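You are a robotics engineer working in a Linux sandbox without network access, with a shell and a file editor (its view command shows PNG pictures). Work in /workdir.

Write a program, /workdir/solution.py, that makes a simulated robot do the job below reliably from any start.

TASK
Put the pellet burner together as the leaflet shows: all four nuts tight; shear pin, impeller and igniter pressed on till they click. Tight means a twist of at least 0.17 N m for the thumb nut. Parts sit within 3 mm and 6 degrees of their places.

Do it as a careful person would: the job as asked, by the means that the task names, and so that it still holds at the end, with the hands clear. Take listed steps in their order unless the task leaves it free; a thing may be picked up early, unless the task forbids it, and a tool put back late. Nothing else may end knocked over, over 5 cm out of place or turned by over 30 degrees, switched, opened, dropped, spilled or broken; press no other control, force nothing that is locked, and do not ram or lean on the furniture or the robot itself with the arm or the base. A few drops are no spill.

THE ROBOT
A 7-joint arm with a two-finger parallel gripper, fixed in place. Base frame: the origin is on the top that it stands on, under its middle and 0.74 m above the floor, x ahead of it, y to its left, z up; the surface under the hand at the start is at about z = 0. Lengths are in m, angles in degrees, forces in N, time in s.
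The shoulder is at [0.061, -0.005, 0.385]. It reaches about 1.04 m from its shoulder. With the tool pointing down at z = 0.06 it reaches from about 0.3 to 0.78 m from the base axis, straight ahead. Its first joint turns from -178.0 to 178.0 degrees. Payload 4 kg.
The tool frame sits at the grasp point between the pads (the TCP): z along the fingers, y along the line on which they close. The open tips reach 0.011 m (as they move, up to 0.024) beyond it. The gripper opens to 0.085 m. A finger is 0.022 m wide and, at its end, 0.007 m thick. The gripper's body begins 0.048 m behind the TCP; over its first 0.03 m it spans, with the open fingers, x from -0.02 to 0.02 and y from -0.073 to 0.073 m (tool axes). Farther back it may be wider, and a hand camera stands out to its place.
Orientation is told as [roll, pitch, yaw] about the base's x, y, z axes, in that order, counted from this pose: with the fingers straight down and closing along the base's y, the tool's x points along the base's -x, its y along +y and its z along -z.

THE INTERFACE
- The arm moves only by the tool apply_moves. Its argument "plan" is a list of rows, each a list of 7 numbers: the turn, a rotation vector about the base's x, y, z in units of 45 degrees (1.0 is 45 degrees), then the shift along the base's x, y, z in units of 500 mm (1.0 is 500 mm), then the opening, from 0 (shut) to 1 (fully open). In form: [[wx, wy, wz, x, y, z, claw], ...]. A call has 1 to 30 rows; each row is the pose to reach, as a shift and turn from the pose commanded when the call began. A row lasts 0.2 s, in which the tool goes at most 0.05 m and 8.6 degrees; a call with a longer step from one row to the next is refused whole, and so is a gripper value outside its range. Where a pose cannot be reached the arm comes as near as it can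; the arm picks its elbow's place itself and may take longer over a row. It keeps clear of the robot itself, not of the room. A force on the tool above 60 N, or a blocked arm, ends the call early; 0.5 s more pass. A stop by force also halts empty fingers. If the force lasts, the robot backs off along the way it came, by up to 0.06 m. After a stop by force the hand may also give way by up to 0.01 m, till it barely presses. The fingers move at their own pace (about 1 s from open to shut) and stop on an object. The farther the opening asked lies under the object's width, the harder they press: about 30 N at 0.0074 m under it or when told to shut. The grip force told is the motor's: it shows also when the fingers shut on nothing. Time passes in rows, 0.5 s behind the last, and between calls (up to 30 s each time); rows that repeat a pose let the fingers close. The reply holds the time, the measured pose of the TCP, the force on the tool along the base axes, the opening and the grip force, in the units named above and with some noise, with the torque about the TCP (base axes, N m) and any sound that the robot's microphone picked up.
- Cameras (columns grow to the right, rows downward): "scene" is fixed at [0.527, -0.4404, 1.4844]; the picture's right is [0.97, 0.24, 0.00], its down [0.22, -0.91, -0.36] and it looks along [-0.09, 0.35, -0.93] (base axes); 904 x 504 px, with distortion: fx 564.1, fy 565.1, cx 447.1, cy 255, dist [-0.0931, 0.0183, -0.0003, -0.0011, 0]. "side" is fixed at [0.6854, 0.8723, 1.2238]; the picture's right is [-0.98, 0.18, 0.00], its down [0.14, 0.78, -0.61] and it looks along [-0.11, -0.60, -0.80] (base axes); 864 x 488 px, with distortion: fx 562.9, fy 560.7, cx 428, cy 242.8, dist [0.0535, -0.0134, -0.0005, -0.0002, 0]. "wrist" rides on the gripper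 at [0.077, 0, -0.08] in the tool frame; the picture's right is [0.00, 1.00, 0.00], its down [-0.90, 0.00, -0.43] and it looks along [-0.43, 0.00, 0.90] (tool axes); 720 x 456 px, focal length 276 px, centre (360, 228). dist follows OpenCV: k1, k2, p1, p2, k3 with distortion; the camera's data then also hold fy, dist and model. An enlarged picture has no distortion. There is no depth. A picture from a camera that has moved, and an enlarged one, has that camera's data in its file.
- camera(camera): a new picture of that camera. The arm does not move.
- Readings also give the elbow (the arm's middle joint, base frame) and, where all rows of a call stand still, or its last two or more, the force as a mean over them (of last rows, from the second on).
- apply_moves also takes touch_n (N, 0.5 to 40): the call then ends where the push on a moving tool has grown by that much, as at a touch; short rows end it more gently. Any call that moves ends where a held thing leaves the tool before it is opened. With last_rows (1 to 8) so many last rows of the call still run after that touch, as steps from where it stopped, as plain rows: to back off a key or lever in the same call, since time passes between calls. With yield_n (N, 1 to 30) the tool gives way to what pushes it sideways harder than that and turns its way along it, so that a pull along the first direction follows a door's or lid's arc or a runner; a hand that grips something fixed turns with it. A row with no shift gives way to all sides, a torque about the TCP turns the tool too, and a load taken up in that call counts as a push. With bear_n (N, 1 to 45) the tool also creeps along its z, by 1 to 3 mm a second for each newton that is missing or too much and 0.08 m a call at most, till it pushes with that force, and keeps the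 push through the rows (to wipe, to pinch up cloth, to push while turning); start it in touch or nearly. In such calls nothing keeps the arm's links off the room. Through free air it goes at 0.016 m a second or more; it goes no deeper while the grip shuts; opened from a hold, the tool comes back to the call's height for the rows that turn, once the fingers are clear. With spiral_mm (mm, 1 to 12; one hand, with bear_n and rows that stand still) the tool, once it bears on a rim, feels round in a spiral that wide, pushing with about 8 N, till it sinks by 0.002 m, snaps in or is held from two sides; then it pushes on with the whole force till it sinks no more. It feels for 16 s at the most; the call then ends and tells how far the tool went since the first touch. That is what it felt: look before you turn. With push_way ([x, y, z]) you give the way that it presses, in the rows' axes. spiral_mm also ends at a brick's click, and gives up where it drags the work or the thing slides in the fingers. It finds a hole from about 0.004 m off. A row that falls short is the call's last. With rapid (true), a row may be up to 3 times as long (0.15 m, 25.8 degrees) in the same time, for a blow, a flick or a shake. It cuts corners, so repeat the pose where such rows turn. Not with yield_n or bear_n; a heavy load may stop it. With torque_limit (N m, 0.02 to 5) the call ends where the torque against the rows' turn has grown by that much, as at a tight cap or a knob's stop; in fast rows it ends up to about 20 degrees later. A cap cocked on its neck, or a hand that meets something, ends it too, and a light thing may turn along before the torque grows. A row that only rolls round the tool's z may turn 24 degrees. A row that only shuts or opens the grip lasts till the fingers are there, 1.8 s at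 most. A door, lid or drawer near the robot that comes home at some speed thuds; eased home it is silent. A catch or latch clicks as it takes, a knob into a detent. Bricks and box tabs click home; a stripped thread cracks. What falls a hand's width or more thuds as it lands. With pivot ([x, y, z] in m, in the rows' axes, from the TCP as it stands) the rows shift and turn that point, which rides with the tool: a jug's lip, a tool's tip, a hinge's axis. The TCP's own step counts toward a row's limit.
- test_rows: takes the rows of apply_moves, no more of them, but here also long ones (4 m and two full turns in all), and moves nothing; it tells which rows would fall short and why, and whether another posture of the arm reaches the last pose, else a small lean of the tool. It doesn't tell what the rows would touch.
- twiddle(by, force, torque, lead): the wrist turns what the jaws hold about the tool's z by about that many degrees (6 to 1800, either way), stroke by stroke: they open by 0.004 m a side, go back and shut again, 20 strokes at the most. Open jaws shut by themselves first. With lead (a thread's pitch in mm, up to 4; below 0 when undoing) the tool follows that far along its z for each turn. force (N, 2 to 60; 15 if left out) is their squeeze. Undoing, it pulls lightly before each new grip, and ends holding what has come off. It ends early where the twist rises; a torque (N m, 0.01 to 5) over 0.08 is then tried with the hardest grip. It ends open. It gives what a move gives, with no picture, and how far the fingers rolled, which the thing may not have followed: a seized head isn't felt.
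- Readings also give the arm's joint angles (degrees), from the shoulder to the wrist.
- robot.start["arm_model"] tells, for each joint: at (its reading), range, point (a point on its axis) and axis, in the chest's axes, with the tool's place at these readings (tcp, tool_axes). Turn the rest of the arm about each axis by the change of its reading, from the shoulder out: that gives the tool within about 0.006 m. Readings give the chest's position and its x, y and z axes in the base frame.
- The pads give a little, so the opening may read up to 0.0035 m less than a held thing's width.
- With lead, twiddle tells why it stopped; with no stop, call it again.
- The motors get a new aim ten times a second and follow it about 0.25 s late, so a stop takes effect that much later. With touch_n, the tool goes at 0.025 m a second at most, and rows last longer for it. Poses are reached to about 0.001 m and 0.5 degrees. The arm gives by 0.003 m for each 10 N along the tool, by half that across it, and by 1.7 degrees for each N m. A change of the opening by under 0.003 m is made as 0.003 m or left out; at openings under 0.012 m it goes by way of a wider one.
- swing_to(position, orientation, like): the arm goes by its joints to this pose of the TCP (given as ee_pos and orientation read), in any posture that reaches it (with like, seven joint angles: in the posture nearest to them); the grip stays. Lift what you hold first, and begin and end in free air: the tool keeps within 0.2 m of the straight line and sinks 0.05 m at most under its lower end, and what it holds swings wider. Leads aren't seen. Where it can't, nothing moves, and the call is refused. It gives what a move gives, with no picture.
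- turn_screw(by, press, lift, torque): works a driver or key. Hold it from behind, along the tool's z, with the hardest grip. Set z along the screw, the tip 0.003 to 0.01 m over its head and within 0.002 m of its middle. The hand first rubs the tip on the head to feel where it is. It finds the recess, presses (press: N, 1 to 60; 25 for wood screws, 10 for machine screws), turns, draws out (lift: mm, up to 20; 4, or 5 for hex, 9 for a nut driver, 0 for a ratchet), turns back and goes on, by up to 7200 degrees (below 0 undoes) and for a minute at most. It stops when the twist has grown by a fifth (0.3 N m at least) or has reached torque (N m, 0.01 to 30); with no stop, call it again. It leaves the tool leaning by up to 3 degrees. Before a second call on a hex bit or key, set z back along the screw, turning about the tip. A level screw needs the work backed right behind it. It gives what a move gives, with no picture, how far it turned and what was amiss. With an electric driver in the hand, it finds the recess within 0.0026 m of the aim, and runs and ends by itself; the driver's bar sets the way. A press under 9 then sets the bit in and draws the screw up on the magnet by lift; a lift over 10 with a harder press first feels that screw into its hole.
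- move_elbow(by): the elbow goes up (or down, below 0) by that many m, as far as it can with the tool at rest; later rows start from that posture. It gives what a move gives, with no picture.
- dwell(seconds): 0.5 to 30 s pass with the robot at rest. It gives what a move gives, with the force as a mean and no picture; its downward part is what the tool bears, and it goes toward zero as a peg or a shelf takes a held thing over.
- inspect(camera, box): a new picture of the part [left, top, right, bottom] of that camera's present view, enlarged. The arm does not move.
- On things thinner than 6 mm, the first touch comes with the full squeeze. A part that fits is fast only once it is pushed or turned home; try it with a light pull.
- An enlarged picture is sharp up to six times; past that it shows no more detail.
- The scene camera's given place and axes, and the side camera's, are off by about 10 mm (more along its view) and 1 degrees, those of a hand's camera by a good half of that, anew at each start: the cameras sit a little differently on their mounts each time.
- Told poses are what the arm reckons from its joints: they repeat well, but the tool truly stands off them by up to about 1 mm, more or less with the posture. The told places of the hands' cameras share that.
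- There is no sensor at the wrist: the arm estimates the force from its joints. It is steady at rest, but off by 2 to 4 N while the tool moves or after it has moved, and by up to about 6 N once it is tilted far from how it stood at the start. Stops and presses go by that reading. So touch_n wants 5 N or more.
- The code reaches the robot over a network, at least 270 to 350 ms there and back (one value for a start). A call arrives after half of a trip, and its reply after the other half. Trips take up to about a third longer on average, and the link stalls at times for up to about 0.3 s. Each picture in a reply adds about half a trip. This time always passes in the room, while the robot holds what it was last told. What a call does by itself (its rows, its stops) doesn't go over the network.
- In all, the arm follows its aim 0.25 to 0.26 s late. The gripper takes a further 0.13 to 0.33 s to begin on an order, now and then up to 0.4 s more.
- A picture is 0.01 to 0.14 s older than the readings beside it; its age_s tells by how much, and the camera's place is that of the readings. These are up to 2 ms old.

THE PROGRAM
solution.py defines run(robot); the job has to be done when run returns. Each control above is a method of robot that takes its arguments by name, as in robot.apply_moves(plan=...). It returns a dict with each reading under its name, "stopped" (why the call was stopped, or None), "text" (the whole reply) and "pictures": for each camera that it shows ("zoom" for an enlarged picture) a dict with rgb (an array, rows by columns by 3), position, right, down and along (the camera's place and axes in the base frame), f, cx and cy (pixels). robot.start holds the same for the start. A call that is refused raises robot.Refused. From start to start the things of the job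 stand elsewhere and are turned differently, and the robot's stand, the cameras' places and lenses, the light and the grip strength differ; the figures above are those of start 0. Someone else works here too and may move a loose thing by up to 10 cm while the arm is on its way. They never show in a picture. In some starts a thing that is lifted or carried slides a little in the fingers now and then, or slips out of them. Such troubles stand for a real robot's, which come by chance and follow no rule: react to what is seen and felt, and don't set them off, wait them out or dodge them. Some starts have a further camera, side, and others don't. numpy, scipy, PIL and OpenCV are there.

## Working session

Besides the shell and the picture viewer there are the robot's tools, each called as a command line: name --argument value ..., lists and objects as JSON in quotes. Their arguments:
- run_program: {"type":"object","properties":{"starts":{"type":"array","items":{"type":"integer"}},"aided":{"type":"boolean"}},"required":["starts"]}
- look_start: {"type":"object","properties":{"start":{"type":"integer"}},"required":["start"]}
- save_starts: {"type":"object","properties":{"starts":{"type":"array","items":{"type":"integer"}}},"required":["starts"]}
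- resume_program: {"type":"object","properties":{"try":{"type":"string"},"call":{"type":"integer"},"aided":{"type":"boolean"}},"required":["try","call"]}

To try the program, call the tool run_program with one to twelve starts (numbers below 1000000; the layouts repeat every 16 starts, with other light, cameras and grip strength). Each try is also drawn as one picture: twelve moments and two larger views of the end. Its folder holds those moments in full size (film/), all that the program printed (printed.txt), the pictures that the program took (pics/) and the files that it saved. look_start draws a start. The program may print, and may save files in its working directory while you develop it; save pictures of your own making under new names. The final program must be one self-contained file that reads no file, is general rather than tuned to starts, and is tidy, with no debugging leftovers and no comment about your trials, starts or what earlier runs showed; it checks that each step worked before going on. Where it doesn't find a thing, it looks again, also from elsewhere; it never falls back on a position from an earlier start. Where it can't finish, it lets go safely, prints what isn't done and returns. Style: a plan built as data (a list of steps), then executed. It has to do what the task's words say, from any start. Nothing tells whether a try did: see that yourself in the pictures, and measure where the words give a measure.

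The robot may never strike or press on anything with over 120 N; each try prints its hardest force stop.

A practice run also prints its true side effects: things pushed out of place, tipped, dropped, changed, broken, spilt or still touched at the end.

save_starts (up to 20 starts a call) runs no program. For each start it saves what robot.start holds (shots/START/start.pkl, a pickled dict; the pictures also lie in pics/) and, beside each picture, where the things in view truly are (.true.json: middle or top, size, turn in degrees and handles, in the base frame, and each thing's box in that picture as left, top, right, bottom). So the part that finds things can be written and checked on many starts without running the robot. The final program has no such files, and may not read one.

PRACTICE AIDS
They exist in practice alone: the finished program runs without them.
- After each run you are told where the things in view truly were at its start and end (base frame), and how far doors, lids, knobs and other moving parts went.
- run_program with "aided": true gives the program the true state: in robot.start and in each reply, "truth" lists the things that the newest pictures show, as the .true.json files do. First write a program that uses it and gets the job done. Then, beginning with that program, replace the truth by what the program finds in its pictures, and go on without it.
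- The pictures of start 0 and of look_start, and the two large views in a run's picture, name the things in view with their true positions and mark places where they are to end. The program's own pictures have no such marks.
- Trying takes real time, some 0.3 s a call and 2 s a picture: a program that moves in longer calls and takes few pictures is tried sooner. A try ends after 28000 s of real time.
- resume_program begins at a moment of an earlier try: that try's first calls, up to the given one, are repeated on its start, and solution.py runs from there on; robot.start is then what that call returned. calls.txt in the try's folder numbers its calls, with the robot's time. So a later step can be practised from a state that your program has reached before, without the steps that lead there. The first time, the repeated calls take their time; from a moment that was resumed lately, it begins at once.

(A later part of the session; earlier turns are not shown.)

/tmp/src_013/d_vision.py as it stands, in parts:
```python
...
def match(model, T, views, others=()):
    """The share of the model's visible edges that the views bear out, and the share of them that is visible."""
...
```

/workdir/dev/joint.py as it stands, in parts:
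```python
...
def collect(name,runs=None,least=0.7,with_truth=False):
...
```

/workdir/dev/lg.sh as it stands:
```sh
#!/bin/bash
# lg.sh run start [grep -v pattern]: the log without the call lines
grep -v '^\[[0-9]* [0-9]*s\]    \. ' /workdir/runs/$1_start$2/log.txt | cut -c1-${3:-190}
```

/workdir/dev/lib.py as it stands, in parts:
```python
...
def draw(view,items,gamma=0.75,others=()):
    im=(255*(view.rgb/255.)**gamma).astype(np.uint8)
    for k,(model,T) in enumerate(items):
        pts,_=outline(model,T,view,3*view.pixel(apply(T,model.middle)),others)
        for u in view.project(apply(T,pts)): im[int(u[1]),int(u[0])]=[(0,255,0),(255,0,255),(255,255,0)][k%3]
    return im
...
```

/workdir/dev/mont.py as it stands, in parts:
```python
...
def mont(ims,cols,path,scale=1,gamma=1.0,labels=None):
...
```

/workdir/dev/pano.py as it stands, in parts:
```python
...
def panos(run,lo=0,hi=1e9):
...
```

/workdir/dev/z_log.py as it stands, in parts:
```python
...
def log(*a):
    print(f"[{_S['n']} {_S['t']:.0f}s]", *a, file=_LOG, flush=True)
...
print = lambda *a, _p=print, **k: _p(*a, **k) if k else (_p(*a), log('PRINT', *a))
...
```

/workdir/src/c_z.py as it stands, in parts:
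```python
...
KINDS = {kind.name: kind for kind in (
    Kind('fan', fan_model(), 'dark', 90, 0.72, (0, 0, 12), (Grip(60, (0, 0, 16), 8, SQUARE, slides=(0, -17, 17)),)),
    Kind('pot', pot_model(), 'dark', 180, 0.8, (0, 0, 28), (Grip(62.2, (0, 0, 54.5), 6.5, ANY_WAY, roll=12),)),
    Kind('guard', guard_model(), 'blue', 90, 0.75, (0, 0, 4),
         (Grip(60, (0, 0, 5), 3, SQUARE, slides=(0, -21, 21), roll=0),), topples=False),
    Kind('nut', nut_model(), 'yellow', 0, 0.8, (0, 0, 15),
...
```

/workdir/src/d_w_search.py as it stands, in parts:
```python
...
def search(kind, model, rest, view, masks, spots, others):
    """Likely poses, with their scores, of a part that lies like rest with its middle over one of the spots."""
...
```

View /tmp/m.png

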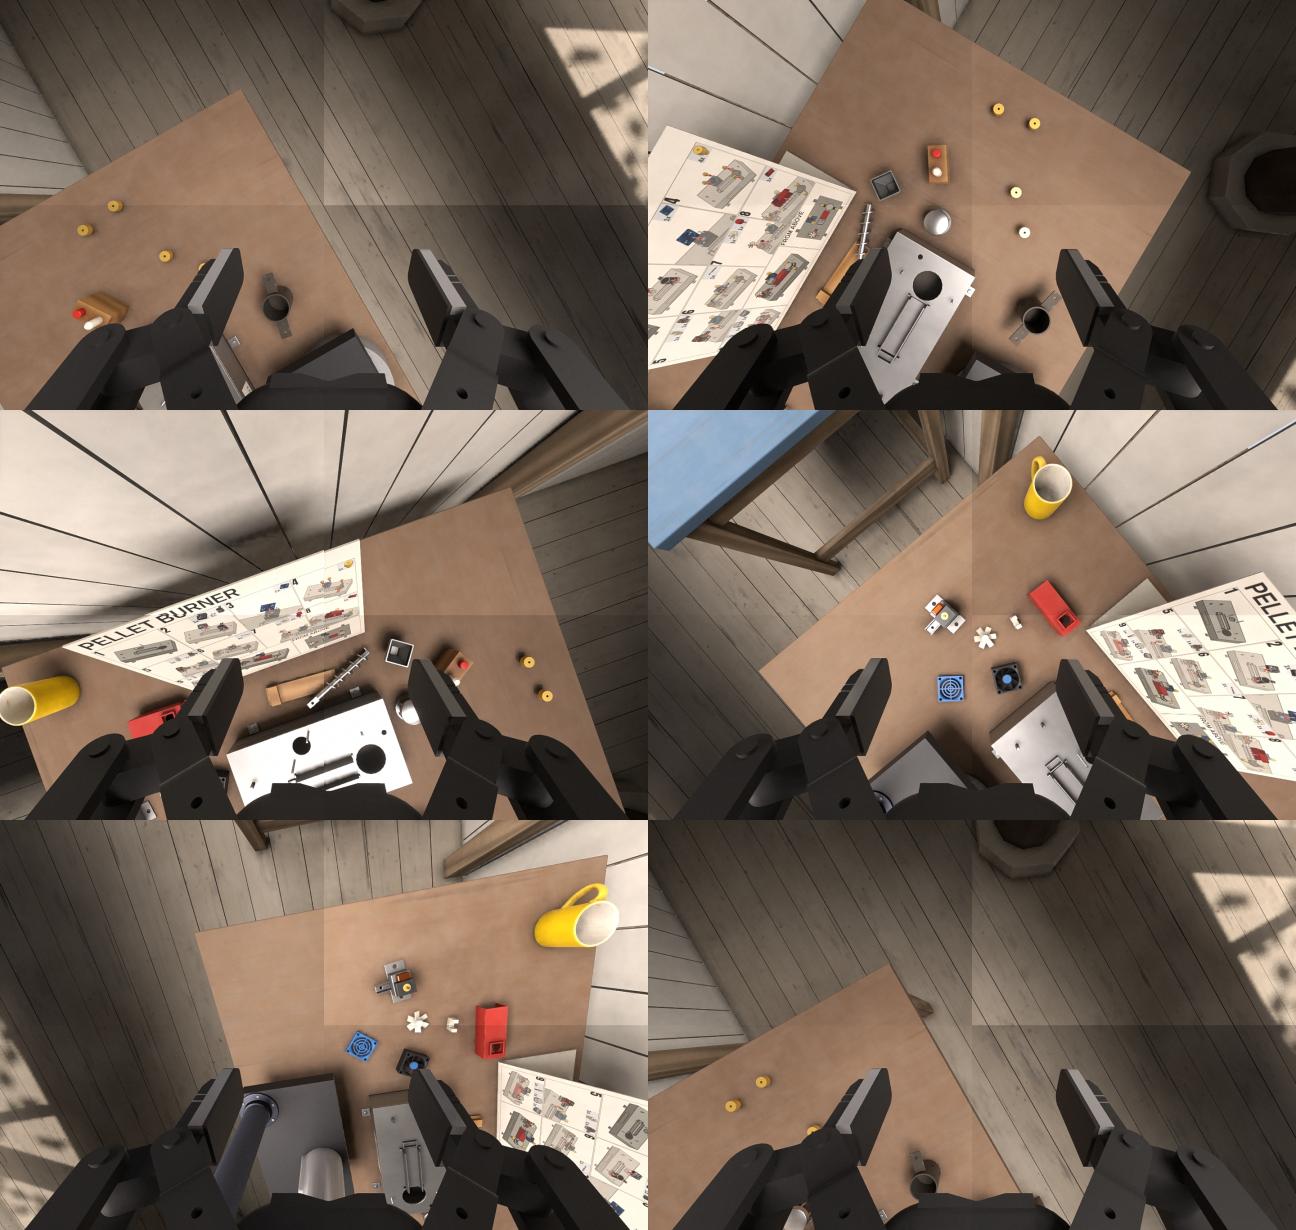

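```bash
cd /workdir; dev/lg.sh 019 18 170 | sed -n '/choose == guard/,+14p' | head -16; grep -n -B6 -A3 "held thing left" runs/019_start18/log.txt | cut -c1-200 | head -12; cat > /tmp/t7.py <<'E'
import sys; sys.path.insert(0,'/workdir/dev')
from pano import *
run='019_start18'; D={int(d[2].split(':')[1]):d for d in collect('fan',[run],0.3)}
ims=[draw(D[n][0],[(KINDS['fan'].model,D[n][1])]) for n in (116,119,66,256)]
ch,V=panos(run,54,75); ims+=[cv2.resize((255*(v.rgb/255.)**.75).astype(np.uint8),None,fx=.5,fy=.5,interpolation=cv2.INTER_AREA) for n,v in V[:2]]
mont(ims,2,'/tmp/m.png',1,1)
E
python /tmp/t7.py
```

```text
[308 562s] choose == guard hold (-1.2 0.0 23.8 | [  0. -25.] 180.0) w 60 cost 2.1 open 74 
[315 576s] refit guard 1.18 (-3.1 299.2 0.1 | [0.  0.2] 54.6) d[0.55 0.42 0.07] r[ 0.01 -0.41 -0.12] vs-truth [-0.1  -0.75 -0.53] yaw 1 tilt 0 
[320 585s] gauge d[-0.12 -0.44  0.05] r[ 0.12 -0.01  0.1 ] m [0.87 0.95] vs-truth [-0.03 -0.81 -0.31] yaw 1 tilt 0 
[325 597s] PRINT guard: a move was stopped: stopped in row 1: the held thing left the tool; the commanded pose is now the measured one
[328 601s] refit guard 0.41 (366.0 70.1 113.6 | [0.2 0.3] 44.9) d[0. 0. 0.] r[-0. -0.  0.] vs-truth [ -0.98 -15.86  27.99] yaw -6 tilt 0 
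[334 606s] refit rest 1.24 (448.1 142.0 -0.0 | [-0.   0.3] -52.9) d[-0.1   0.12  0.49] r[ 0.27  0.53 -0.17]  
[334 606s] refit impeller 0.96 (311.7 273.5 0.1 | [0.1 0.2] 20.8) d[-0.55  0.82  0.1 ] r[ 0.08  0.15 -0.02] vs-truth [-1.22  0.48  0.09] yaw -0 tilt 0 
[334 606s] refit auger 1.04 (535.9 64.5 18.8 | [12.3 -0.7] 132.2) d[-0.01  0.69 -0.16] r[-0.    0.06  0.02] vs-truth [ 0.27 -0.24  0.81] yaw 0 tilt 15 
[340 617s] refit impeller 1.01 (312.1 273.2 0.1 | [ 0. -0.] 20.8) d[ 0.31 -0.31 -0.05] r[-0.   -0.18 -0.03] vs-truth [-0.94  0.17  0.04] yaw -0 tilt 0 
[340 617s] refit auger 1.00 (535.8 64.2 18.9 | [11.2 -1.2  0.1] 132.4) d[-0.06 -0.33  0.1 ] r[ 1.12 -0.56  0.16] vs-truth [ 0.04 -0.75  1.54] yaw 0 tilt 15 
[403 707s] REFUSED swing_to it found no way there; nothing moved
[404 711s] REFUSED swing_to it found no way there; nothing moved
[405 713s] REFUSED swing_to it found no way there; nothing moved
[435 738s] PRINT guard: not found: guard
[435 738s] FIT guard snap 435
267-[319 585s]    . apply_moves 11 {'touch_n': 16.0} p [ -3.8 298.4  77.3] F [-0.  2. -1.] Mz 0.21 w 60.0 g 27 q [ 86  49  -4 115 -17  39 -18]  
268-[320 585s] gauge d[-0.12 -0.44  0.05] r[ 0.12 -0.01  0.1 ] m [0.87 0.95] vs-truth [-0.03 -0.81 -0.31] yaw 1 tilt 0 
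269-[321 589s]    . apply_moves 5  p [ -4.  298.2 299.1] F [-3.  1.  1.] Mz 0.08 w 60.0 g 27 q [ 84  22  -5 106 -13  73 -29]  
270-[322 591s]    . swing_to   p [211.4 258.2 293.9] F [-0. -0.  0.] Mz 0.03 w 60.0 g 27 q [ 57  24   0 104  -3  75  -5]  
271-[323 594s]    . swing_to   p [365.5  69.  299.1] F [-2.  1.  0.] Mz 0.27 w 60.0 g 26 q [ 22  25   0 102  10  77  19]  
272-[324 595s]    . apply_moves 3  p [364.6  69.  172.3] F [-1.  0.  2.] Mz 0.10 w 60.0 g 26 q [ 22  38   0 109  12  57  15]  
273:[325 597s]    . apply_moves 1 {'touch_n': 9.0} p [365.2  69.4 137.4] F [-1. -0.  3.] Mz 0.11 w 49.2 g 0 q [ 22  42   0 110  12  52  14] STOP stopped in row 1: the held thing left the tool; the com
274:[325 597s] PRINT guard: a move was stopped: stopped in row 1: the held thing left the tool; the commanded pose is now the measured one
275-[326 600s]    . apply_moves 1  p [365.2  69.3 137.2] F [-1. -0.  3.] Mz 0.10 w 70.8 g 0 q [ 22  42   0 110  12  52  14]  mean force: [-0.96, -0.4, 2.71]
276-[327 601s]    . apply_moves 3  p [377.3  82.1 173.5] F [-2. -1. -0.] Mz 0.10 w 70.8 g 0 q [ 23  39   0 106  11  59  14]  
277-[328 601s] refit guard 0.41 (366.0 70.1 113.6 | [0.2 0.3] 44.9) d[0. 0. 0.] r[-0. -0.  0.] vs-truth [ -0.98 -15.86  27.99] yaw -6 tilt 0 
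```

View /tmp/m.png

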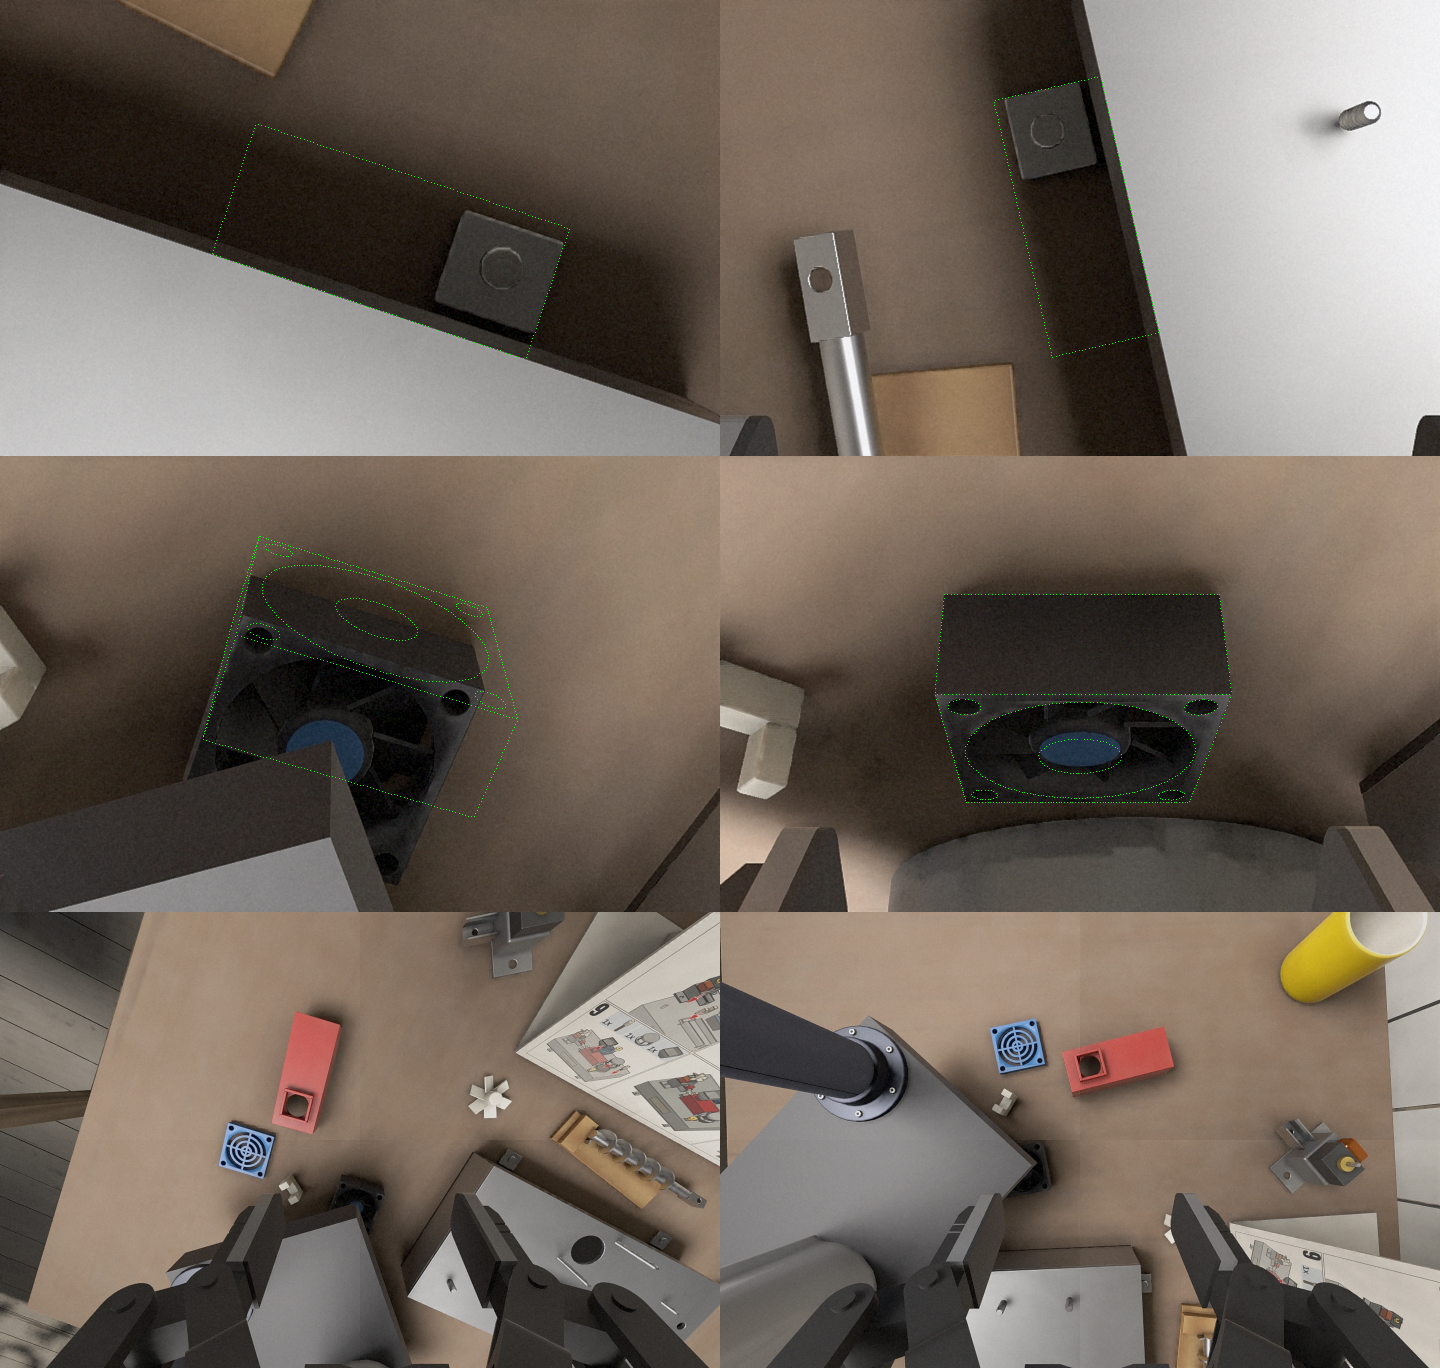

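```bash
cd /workdir; python - <<'E'
import re,glob
for f in sorted(glob.glob('runs/01[0-9]_start*/log.txt')):
    L=open(f).read().split('\n'); t0=None; part=''
    for i,l in enumerate(L):
        m=re.match(r'\[(\d+) (\d+)s\]',l)
        if not m: continue
        c=re.search(r'choose == (\w+)',l)
        if c: part=c[1]
        g=re.search(r'p \[([^\]]*)\].* w (\S+) g (\d+)',l)
        if g:
            p=list(map(float,g[1].split()))
            if int(g[3])>5 and t0 is None: t0=int(m[2]); p0=p; last=p; d=0
            if t0 is not None: d+=sum((a-b)**2 for a,b in zip(p,last))**.5; last=p
            if 'held thing left' in l and t0 is not None: print(f[5:17],part,'call',m[1],'t',m[2],'after %d s, %.0f mm'%(int(m[2])-t0,d),'from',p0,'at',p,l.split()[3])
            if int(g[3])<=5: t0=None
E
for k in 19 20 25 27 22; do echo "== $k"; dev/lg.sh 019 $k 165 | grep -B3 -A2 "PRINT [a-z]*:" | grep -v "FIT\|sight_seat" | head -32; done
```

```text
010_start1/l auger call 268 t 1120 after 2 s, 115 mm from [466.7, -187.7, 42.1] at [464.5, -188.3, 157.0] apply_moves
010_start2/l nut call 165 t 699 after 2 s, 106 mm from [511.1, -140.7, 34.1] at [510.4, -140.6, 140.4] apply_moves
011_start1/l auger call 178 t 327 after 10 s, 517 mm from [438.2, -136.2, 45.7] at [281.8, -3.3, 200.8] apply_moves
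011_start4/l auger call 189 t 383 after 1 s, 98 mm from [435.0, -13.9, 37.9] at [435.4, -13.9, 135.5] apply_moves
011_start8/l auger call 244 t 514 after 2 s, 97 mm from [374.1, -101.0, 34.8] at [373.7, -101.5, 131.6] apply_moves
012_start2/l motor call 122 t 238 after 5 s, 275 mm from [364.7, 447.4, 43.3] at [365.3, 447.4, 318.2] apply_moves
013_start6/l pin call 543 t 1741 after 13 s, 249 mm from [69.7, 469.9, 28.5] at [70.5, 598.3, 192.6] swing_to
014_start3/l pin call 492 t 1108 after 0 s, 0 mm from [436.2, 336.2, 33.6] at [436.2, 336.2, 33.6] apply_moves
014_start5/l auger call 126 t 235 after 5 s, 147 mm from [474.2, -107.9, 51.5] at [473.8, -107.8, 198.5] apply_moves
014_start5/l pin call 250 t 531 after 1 s, 14 mm from [52.3, 444.2, 33.1] at [52.4, 443.8, 46.9] apply_moves
014_start5/l pin call 268 t 581 after 3 s, 53 mm from [50.6, 444.2, 33.3] at [50.7, 444.0, 86.3] apply_moves
014_start8/l auger call 133 t 266 after 15 s, 585 mm from [369.2, -41.8, 46.1] at [196.6, 352.9, 175.1] swing_to
016_start3/l pin call 272 t 466 after 3 s, 46 mm from [377.2, 361.4, 30.0] at [377.1, 361.6, 75.5] apply_moves
016_start3/l pin call 296 t 510 after 3 s, 48 mm from [390.0, 366.0, 40.4] at [390.2, 366.2, 88.8] apply_moves
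016_start3/l pin call 768 t 1626 after 12 s, 126 mm from [459.5, 355.1, 31.6] at [441.2, 353.8, 129.3] swing_to
016_start5/l pin call 173 t 300 after 64 s, 1668 mm from [227.4, -521.5, 83.9] at [17.2, -493.0, 149.8] swing_to
017_start3/l fan call 91 t 163 after 5 s, 135 mm from [209.4, 90.2, 29.8] at [208.6, 89.4, 165.1] apply_moves
017_start8/l nut call 537 t 1364 after 2 s, 6 mm from [187.2, -237.5, 98.9] at [190.9, -232.8, 99.9] apply_moves
017_start8/l cover call 868 t 2030 after 2 s, 35 mm from [435.8, 196.7, 43.0] at [435.7, 196.9, 77.8] apply_moves
017_start9/l cover call 740 t 1601 after 3 s, 35 mm from [432.2, 218.4, 43.8] at [432.6, 217.7, 78.6] apply_moves
018_start11/ nut call 332 t 566 after 26 s, 36 mm from [593.2, -99.3, 98.8] at [605.4, -122.0, 102.6] apply_moves
018_start11/ nut call 414 t 763 after 0 s, 0 mm from [510.2, -171.5, 98.5] at [510.2, -171.5, 98.5] apply_moves
018_start14/ nut call 80 t 167 after 8 s, 328 mm from [132.6, -597.3, 34.2] at [298.2, -446.7, 137.0] swing_to
018_start7/l pot call 114 t 216 after 5 s, 135 mm from [161.6, -424.5, 67.9] at [161.0, -424.6, 203.3] apply_moves
018_start7/l nut call 497 t 851 after 2 s, 6 mm from [236.0, -183.1, 101.2] at [239.4, -178.6, 101.6] apply_moves
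019_start18/ guard call 325 t 597 after 15 s, 900 mm from [-4.0, 298.4, 24.2] at [365.2, 69.4, 137.4] apply_moves
019_start19/ auger call 834 t 1618 after 7 s, 185 mm from [467.1, -542.5, 45.6] at [469.8, -513.9, 206.4] swing_to
== 19
[821 1589s] choose == auger hold (94.7 2.7 30.9 | [-1.9 -4.6] -67.9) w 26 cost 1.2 open 40 cpu 4
[827 1604s] refit auger 1.08 (470.3 -447.8 14.4 | [ 0.4 -0.1] -93.0) d[0.05 0.06 0.19] r[0.17 0.58 0.08] vs-truth [0.99 1.03 0.56] yaw -0 tilt 0 
[832 1614s] gauge d[ 1.65  0.52 -0.1 ] r[-0.11  1.11  1.14] m [0.68 0.77] vs-truth [1.54 0.49 0.91] yaw -0 tilt 0 
[834 1618s] PRINT auger: a swing was stopped: the held thing left the tool; the commanded pose is now the measured one
[837 1622s] refit auger 0.26 (473.4 -419.0 175.4 | [ 1.4 -0. ] -93.5) d[0. 0. 0.] r[ 0. -0.  0.] vs-truth [ 28.41   4.8  162.49] yaw -4 tilt 105 
[846 1635s] refit auger 0.76 (447.2 -426.7 11.5 | [-172.8   -0.1   -2.3] -90.4) d[ 5.43 12.81 -2.5 ] r[  0.27 172.86  -1.97] vs-truth [ 6.6  -2.92  0.69] yaw -0 tilt
--
[851 1645s] choose == auger hold (82.7 -2.7 -30.9 | [178.    0.1  -7.2] 67.9) w 26 cost 1.1 open 40 
[855 1655s] refit auger 1.02 (441.6 -422.7 14.1 | [105.4  -0. ] -90.2) d[-5.6   3.96  2.64] r[ 1.65 81.72 -0.93] vs-truth [1.36 1.01 1.22] yaw -0 tilt 105 
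[855 1655s] PRINT auger: the auger needs another hold
[855 1655s] choose == auger hold (87.0 26.8 -15.5 | [-133.4  -19.9  -67.1] 51.1) w 26 cost 1.6 open 40 cpu 2
== 20
[124 230s] choose == nut hold (0.0 0.0 33.7 | [0. 0.] 100.0) w 25 cost 0.0 open 39 
[130 241s] refit nut 1.21 (169.4 -402.4 0.3 | [0.1 0. ] 2.9) d[-0.2   0.06  0.15] r[0.08 0.01 0.4 ] vs-truth [ 0.39 -0.46 -0.18] yaw -0 tilt 0 
[135 250s] PRINT nut: the fingers did not close on the nut
[135 250s] choose == nut hold (0.0 0.0 33.7 | [0. 0.] 90.0) w 25 cost 0.0 open 39 cpu 3
--
[297 552s] refit nut 0.01 (169.4 -402.4 0.3 | [0.1 0. ] 2.9) d[0. 0. 0.] r[0. 0. 0.] vs-truth [-82.61 -10.46  -0.18] yaw -0 tilt 90 
[304 557s] refit stand 1.14 (297.6 -467.9 -0.1 | [0.2 0.3] -106.5) d[ 0.76  2.53 -0.14] r[ 2.51 -0.41  0.3 ]  
[304 557s] look_round [ 169.39 -402.46   11.82] 
[304 557s] PRINT nut: the nut was not where it had been
[304 557s] choose == nut hold (1.5 -0.0 34.5 | [ 0. -5.] 180.0) w 25 cost 0.4 open 39 cpu 4
[308 568s] refit nut 1.04 (410.6 -191.7 0.3 | [0.1 0.1] 9.1) d[-0.61 -0.09  0.01] r[ 0.02 -0.13  7.47] vs-truth [ 0.58 -0.68 -0.19] yaw 0 tilt 0 
[308 568s] PRINT nut: the nut needs another hold
[308 568s] choose == nut hold (6.7 -1.2 36.0 | [ -0. -20.] 170.0) w 25 cost 1.7 open 39 cpu 9
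--
[586 1150s] gauge d[-4.13 -0.18  6.93] r[-0.24 -0.07  0.18] m [0.93 0.62] vs-truth [-0.04 -1.22  1.09] yaw 0 tilt 90 
[591 1164s] gauge d[-0.    0.02  0.07] r[-0.    0.07 -0.01] m [0.92 0.62] vs-truth [-1.02 -2.04  0.1 ] yaw -0 tilt 0 
[597 1171s] PRINT nut: the nut has left the fingers
[600 1175s] refit nut 1.13 (218.3 -193.2 67.4 | [0.8 2. ] 54.3) d[5.1  3.74 0.33] r[-0.75  1.44  4.55] vs-truth [ 0.63 -0.99 -0.08] yaw 0 tilt 0 
--
[769 1482s] gauge d[ 0.06  0.01 -0.08] r[-0.1   0.03  0.04] m [0.62 0.73] vs-truth [ 0.54 -0.24 -0.14] yaw 0 tilt 1 
[772 1485s] sink by 12.1 -> 7.6 off [0.34 0.84] 
[773 1486s] PRINT bearing: the bearing does not go in
[776 1492s] gauge d[ 0.05  0.03 -0.08] r[ 0.01 -0.05  0.03] m [0.63 0.73] vs-truth [ 0.09 -0.98  0.44] yaw 0 tilt 1 
== 25
[673 1247s] choose == nut hold (6.2 -4.7 34.9 | [18.6 15.1 -2.5] 15.1) w 25 cost 4.7 open 43 cpu 34
[679 1292s] refit nut 1.20 (141.5 -85.8 0.2 | [ 0. -0.] -11.3) d[ 0.45 -0.4   0.08] r[-0.09 -0.3  -8.97] vs-truth [-0.53  0.19 -0.26] yaw -0 tilt 0 
[684 1302s] PRINT nut: the fingers did not close on the nut
[684 1302s] choose == nut hold (6.8 -5.7 35.1 | [18.9 18.8 -3.2] 6.4) w 25 cost 4.9 open 43 cpu 32
[687 1334s] refit nut 0.22 (141.5 -85.8 0.2 | [ 0. -0.] -11.3) d[0. 0. 0.] r[0. 0. 0.] vs-truth [-0.53 70.19 -0.26] yaw -0 tilt 0 
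[697 1350s] refit nut 1.21 (141.0 -156.3 0.1 | [0.1 0. ] -8.2) d[-0.1   0.26 -0.25] r[-0.05 -0.24 -4.96] vs-truth [-0.96 -0.31 -0.43] yaw -0 tilt 0 
[697 1350s] look_round [141.47 -85.81  11.74] 
[697 1350s] PRINT nut: the nut was not where it had been
[697 1350s] choose == nut hold (2.3 -6.3 36.0 | [ -0. -20.] 110.0) w 25 cost 1.7 open 39 cpu 2
--
[888 1705s] gauge d[ 0.11 -0.01 -0.13] r[ 0.    0.08 -0.18] m [0.67 0.62] vs-truth [-1.2   0.1   0.23] yaw -1 tilt 1 
[894 1712s] sink by 11.4 -> 7.7 off [0.28 0.26] 
[895 1712s] PRINT bearing: the bearing does not go in
[898 1718s] gauge d[ 0.02  0.04 -0.04] r[-0.03 -0.01 -0.06] m [0.7  0.63] vs-truth [-1.39  0.19 -0.16] yaw -1 tilt 1 
== 27
[71 141s] choose == pot hold (0.0 0.0 66.4 | [0. 0.] 30.0) w 62 cost 0.0 open 76 
[76 149s] refit pot 1.09 (746.6 -131.5 -0.2 | [ 0.2 -0.1] 137.9) d[-1.69  0.14  0.66] r[-0.06  0.09 -0.03] vs-truth [-1.26  0.55 -0.59] yaw -0 tilt 0 
[81 159s] PRINT pot: the fingers did not close on the pot
[81 159s] choose == pot hold (0.0 0.0 66.4 | [0. 0.] 10.0) w 62 cost 0.0 open 76 
--
[91 169s] refit nut 0.96 (805.9 -327.8 0.0 | [-0.1 -0. ] 7.1) d[-3.7   1.9   0.15] r[-0.18  0.01  3.87] vs-truth [-3.14  0.19 -0.46] yaw 0 tilt 0 
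[91 169s] refit spreader 1.08 (923.4 -151.4 -0.4 | [-0.2 -0.7] -3.3) d[0.04 0.43 0.8 ] r[-0.35  0.13  1.76] vs-truth [-1.81 -1.28 -0.42] yaw -0 tilt 0 
[91 169s] look_round [ 746.74 -131.45   29.41] cpu 8
[91 169s] PRINT pot: the pot was not where it had been
[91 169s] choose == pot hold (2.5 1.5 68.3 | [ 0. 12.] 30.0) w 62 cost 1.0 open 76 
--
[817 1527s] gauge d[ 0.02 -0.    0.03] r[0.03 0.05 0.03] m [0.66 0.64] vs-truth [-1.62  0.32 -0.65] yaw -0 tilt 2 
[820 1530s] sink by 11.9 -> 7.4 off [-0.26  0.62] 
[821 1531s] PRINT bearing: the bearing does not go in
[825 1546s] gauge d[ 0.1   0.   -0.06] r[-0.02  0.07  0.02] m [0.69 0.64] vs-truth [-0.62  0.66 -0.62] yaw -0 tilt 1 
--
[1020 1884s] gauge d[-0.01  0.    0.  ] r[ 0.19 -0.03 -0.24] m [0.87 0.85] vs-truth [-1.29 -0.06  1.37] yaw 0 tilt 4 
[1023 1887s] sink by 12.8 -> 9.3 off [-1.32  0.54] 
[1024 1888s] PRINT spreader: the spreader does not go in
[1030 1915s] gauge d[-0.17  0.09 -0.02] r[ 0.16 -0.02 -0.3 ] m [0.84 0.85] vs-truth [-1.51  0.15  1.01] yaw -0 tilt 3 
--
[1057 1942s] gauge d[ 0.32 -0.05  0.18] r[ 0.15  0.59 -0.08] m [0.83 0.84] vs-truth [-1.11  1.    0.44] yaw -0 tilt 5 
[1061 1947s] sink by 15.1 -> 12.1 off [0.55 2.76] 
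[1062 1948s] PRINT spreader: the spreader does not go in
[1067 1962s] sink by 28.0 -> -57.6 off [-102.39 -195.4 ] 
[1070 1965s] refit spreader 1.18 (443.6 -347.4 0.0 | [-0.6 -0.8] -120.5) d[ 0.48  0.28 -3.02] r[-0.39  1.1  -0.3 ] vs-truth [-0.08  0.72  0.02] yaw 0 tilt 0 
== 22
[630 1158s] choose == nut hold (5.3 -0.0 35.8 | [  0. -16.] 180.0) w 25 cost 1.3 open 39 cpu 11
[636 1178s] refit nut 1.16 (201.8 86.0 0.3 | [0.  0.2] 2.7) d[-2.52 -1.17  0.04] r[ 0.43 -0.1   2.69] vs-truth [-1.17 -0.05 -0.22] yaw -0 tilt 0 
[636 1178s] PRINT nut: the nut needs another hold
[636 1178s] choose == nut hold (6.7 1.2 36.0 | [ -0. -20.] -170.0) w 25 cost 1.7 open 30 cpu 8
```

```bash
cd /workdir && wc -l src/*.py && cat src/a_head.py src/c_z*.py
```

```text
    85 src/a_head.py
   122 src/b_shapes.py
   177 src/c_parts.py
   100 src/c_z.py
   268 src/d_vision.py
    75 src/d_w_search.py
   208 src/e_arm.py
   316 src/f_bench.py
   120 src/g_hand.py
   277 src/h_scout.py
   409 src/i_fitter.py
    94 src/j_plan.py
  2251 total
"""Assembles the pellet burner as its leaflet shows.

Every part is found by fitting an edge model to wrist-camera pictures, picked up, measured again in the
fingers, lined up with its seat and set down by touch.  Lengths are in m (models in mm), angles in degrees.
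"""
import contextlib
import functools
import itertools
from dataclasses import dataclass

import cv2
import numpy as np
from scipy.optimize import least_squares
from scipy.spatial import ConvexHull
from scipy.spatial.transform import Rotation

MM = 0.001
UP = np.array([0.0, 0.0, 1.0])


# ---------------------------------------------------------------- poses

def unit(v):
    v = np.asarray(v, float)
    return v / np.maximum(np.linalg.norm(v, axis=-1, keepdims=True), 1e-12)


def turn(vector):
    """Rotation matrix of a rotation vector in degrees."""
    return cv2.Rodrigues(np.radians(np.asarray(vector, float)))[0]


def turn_of(matrix):
    """Rotation vector in degrees of a rotation matrix (or of a pose)."""
    return Rotation.from_matrix(matrix[:3, :3]).as_rotvec(degrees=True)


def pose(place=(0, 0, 0), rotation=None, yaw=0.0):
    T = np.eye(4)
    T[:3, :3] = turn([0, 0, yaw]) if rotation is None else rotation
    T[:3, 3] = place
    return T


def inverse(T):
    return pose(-T[:3, :3].T @ T[:3, 3], T[:3, :3].T)


def apply(T, points):
    return np.asarray(points, float) @ T[:3, :3].T + T[:3, 3]


def shifted(T, by):
    return pose(T[:3, 3] + by, T[:3, :3])


def turned(T, vector, about):
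    return pose(about, turn(vector)) @ shifted(T, -about)


def yaw_of(T):
    return np.degrees(np.arctan2(T[1, 0], T[0, 0]))


def tilt_of(T):
    return np.degrees(np.arccos(np.clip(T[2, 2], -1, 1)))


def wrap(angle, period=360.0):
    return (angle + period / 2) % period - period / 2


def heading(angle):
    return np.array([np.cos(np.radians(angle)), np.sin(np.radians(angle)), 0.0])


def apart(A, B):
    """Distance between the origins of two poses."""
    return float(np.linalg.norm(A[:3, 3] - B[:3, 3]))


def angle_between(A, B):
    return float(np.linalg.norm(turn_of(B @ inverse(A))))


# ---------------------------------------------------------------- kinds of things and how to hold them

ANY_WAY, SQUARE, ALONG_X, ALONG_Y = tuple(range(0, 360, 10)), (0, 90, 180, 270), (0, 180), (90, 270)


@dataclass
class Grip:
    """Pads that close to width along one of the headings, on centre, their tips depth below it (mm, part's frame)."""
    width: float
    centre: tuple
    depth: float
    headings: tuple
    cost: float = 0.0
    slides: tuple = (0,)           # other places for the pads along the faces
    roll: int = 18                 # how far the hand may come leaning over one finger
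    lean: int = 180                # how far it may lean about the line between the pads
    span: float = 0.0              # how much of the part's length the pads have to cover
    frames: tuple = (np.eye(4),)   # the places on the part at which all this holds


def auger_grips():
    """By its square end, or across two flights wherever they are uppermost."""
    along_flight = tuple(pose([angle / 15 * MM, 0, 0], turn([angle, 0, 0])) for angle in range(-270, 90, 5))
    faces = (np.eye(4), pose(rotation=turn([90, 0, 0])))
    return (Grip(12, (19, 0, 0), 4, ALONG_Y, slides=(0, -3, 3, -6, 6), roll=6, span=20, frames=faces),
            Grip(26, (95, 0, 10.4), 3.6, (22, 202), 1, roll=6, lean=0, frames=along_flight))


@dataclass(eq=False)
class Kind:
    name: str
    model: Model
    colour: str
    period: int            # the turn after which it looks and fits the same; 0 if it is round
    usual: float           # how well a clear picture of it matches
    balance: tuple = ()    # its centre of mass, in mm
    grips: tuple = ()
    count: int = 1
    rolls: bool = False    # whether it may lie rolled about its length, and fits upside down too
    topples: bool = True   # whether it may come to lie otherwise than upright

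    def alike(self):
        """The turns with which it sits in its place as well."""
        yaws = ANY_WAY if self.period <= 60 else range(0, 360, self.period)
        return [pose(yaw=yaw) for yaw in yaws] + [pose(rotation=turn([180, 0, 0]))] * self.rolls

    def rests(self):
        """The poses in which it can lie on a level surface, from upright to upside down."""
        if not (self.grips and self.topples):
            return [np.eye(4)]
        if self.rolls:
            return [pose(-self.model.wire[:, 2].min() * UP, turn([roll, 0, 0])) for roll in (0, 30, -30, 60, -60, 90)]
        points, rests = self.model.wire, {}
        for normal in np.unique(ConvexHull(points).equations[:, :3].round(3), axis=0):
            tilt, side = np.degrees([np.arccos(np.clip(-normal[2], -1, 1)), np.arctan2(normal[1], normal[0])])
            T = pose(rotation=turn([0, tilt, 0])) @ pose(yaw=-side * (1 < tilt < 179))
            lying, (x, y, _) = apply(T, points) / MM, apply(T, self.balance)
            foot = cv2.convexHull(np.float32(lying[lying[:, 2] < lying[:, 2].min() + 0.4, :2]))
            if cv2.pointPolygonTest(foot, (x, y), True) > -1 and cv2.arcLength(foot, True) > 20:
                T = T if self.period else pose(rotation=turn([0, tilt, 0]))
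                key = round(tilt / 12), round(wrap(side + 1, self.period or 1) / 25) * (6 < tilt < 174)
                rests.setdefault(key, []).append((cv2.contourArea(foot), shifted(T, -lying[:, 2].min() * MM * UP)))
        return [max(rests[key], key=lambda rest: rest[0])[1] for key in sorted(rests)]


KINDS = {kind.name: kind for kind in (
    Kind('fan', fan_model(), 'dark', 90, 0.72, (0, 0, 12), (Grip(60, (0, 0, 16), 8, SQUARE, slides=(0, -17, 17)),)),
    Kind('pot', pot_model(), 'dark', 180, 0.8, (0, 0, 28), (Grip(62.2, (0, 0, 54.5), 6.5, ANY_WAY, roll=12),)),
    Kind('guard', guard_model(), 'blue', 90, 0.75, (0, 0, 4),
         (Grip(60, (0, 0, 5), 3, SQUARE, slides=(0, -21, 21), roll=0),), topples=False),
    Kind('nut', nut_model(), 'yellow', 0, 0.8, (0, 0, 15),
         (Grip(24.7, (0, 0, 17.4), 8, ANY_WAY), Grip(13.2, (0, 0, 5), 5, ANY_WAY, 1, roll=0)), count=4),
    Kind('bearing', bearing_model(), 'white', 180, 0.7, (0, 0, 12),
         (Grip(11.8, (0, 0, 17), 7.5, ALONG_X, 0.3), Grip(30, (0, 0, 19), 8.5, ALONG_Y))),
    Kind('motor', motor_model(), 'grey', 360, 0.76, (2, 0, 25),
         (Grip(49.4, (0, 0, 29), 10, ALONG_Y), Grip(42.8, (0, 0, 32), 6.5, ALONG_X, 0.5))),
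    Kind('auger', auger_model(), 'steel', 360, 0.62, (88, 0, 0), auger_grips(), rolls=True),
    Kind('impeller', impeller_model(), 'white', 60, 0.74, (0, 0, 8),
         (Grip(16.2, (0, 0, 16), 5.8, ANY_WAY, roll=6), Grip(52.6, (0, 0, 4.3), 5, tuple(range(0, 360, 60)), 4, roll=0))),
    Kind('pin', pin_model(), 'red', 0, 0.82, (0, 0, 23.5),
         (Grip(18, (0, 0, 25.5), 4.5, ANY_WAY, roll=6), Grip(4.8, (0, 0, 8), 7, ANY_WAY, 1, roll=0))),
    Kind('igniter', igniter_model(), 'white', 0, 0.8, (0, 0, 47), (Grip(17.2, (0, 0, 62), 9, ANY_WAY, roll=6),)),
    Kind('cover', cover_model(), 'red', 360, 0.88, (0, 0, 27),
         (Grip(48.8, (0, 0, 30), 10, ALONG_Y, slides=(0, -15, 15, -30, 30, -45, 45)),
          Grip(31.8, (-34.2, 0, 44), 3.7, ALONG_X, 1.5, roll=6))),
    Kind('spreader', spreader_model(), 'steel', 0, 0.72, (0, 0, 22),
         (Grip(54.8, (0, 0, 37), 8, ANY_WAY, roll=12), Grip(62.4, (0, 0, 10), 6, ANY_WAY, 3, roll=0))),
    Kind('funnel', funnel_model(), 'grey', 90, 0.8, (0, 0, 28),
         (Grip(52.2, (0, 0, 39), 8, SQUARE, slides=(0, -12, 12)), Grip(23.5, (0, 0, 4), 4, SQUARE, 2, roll=0))),
    Kind('stand', block_model(), 'wood', 360, 0.8),
    Kind('rest', rest_model(), 'wood', 360, 0.6),
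    Kind('mug', mug_model(), 'yellow', 0, 0.7))}


def filled_stand(names):
    """The wooden stand as it looks with these parts in it."""
    parts = [piece.moved(IN_STAND[name]) for name in names for piece in KINDS[name].model.pieces]
    return Model(KINDS['stand'].model.pieces + parts)
```

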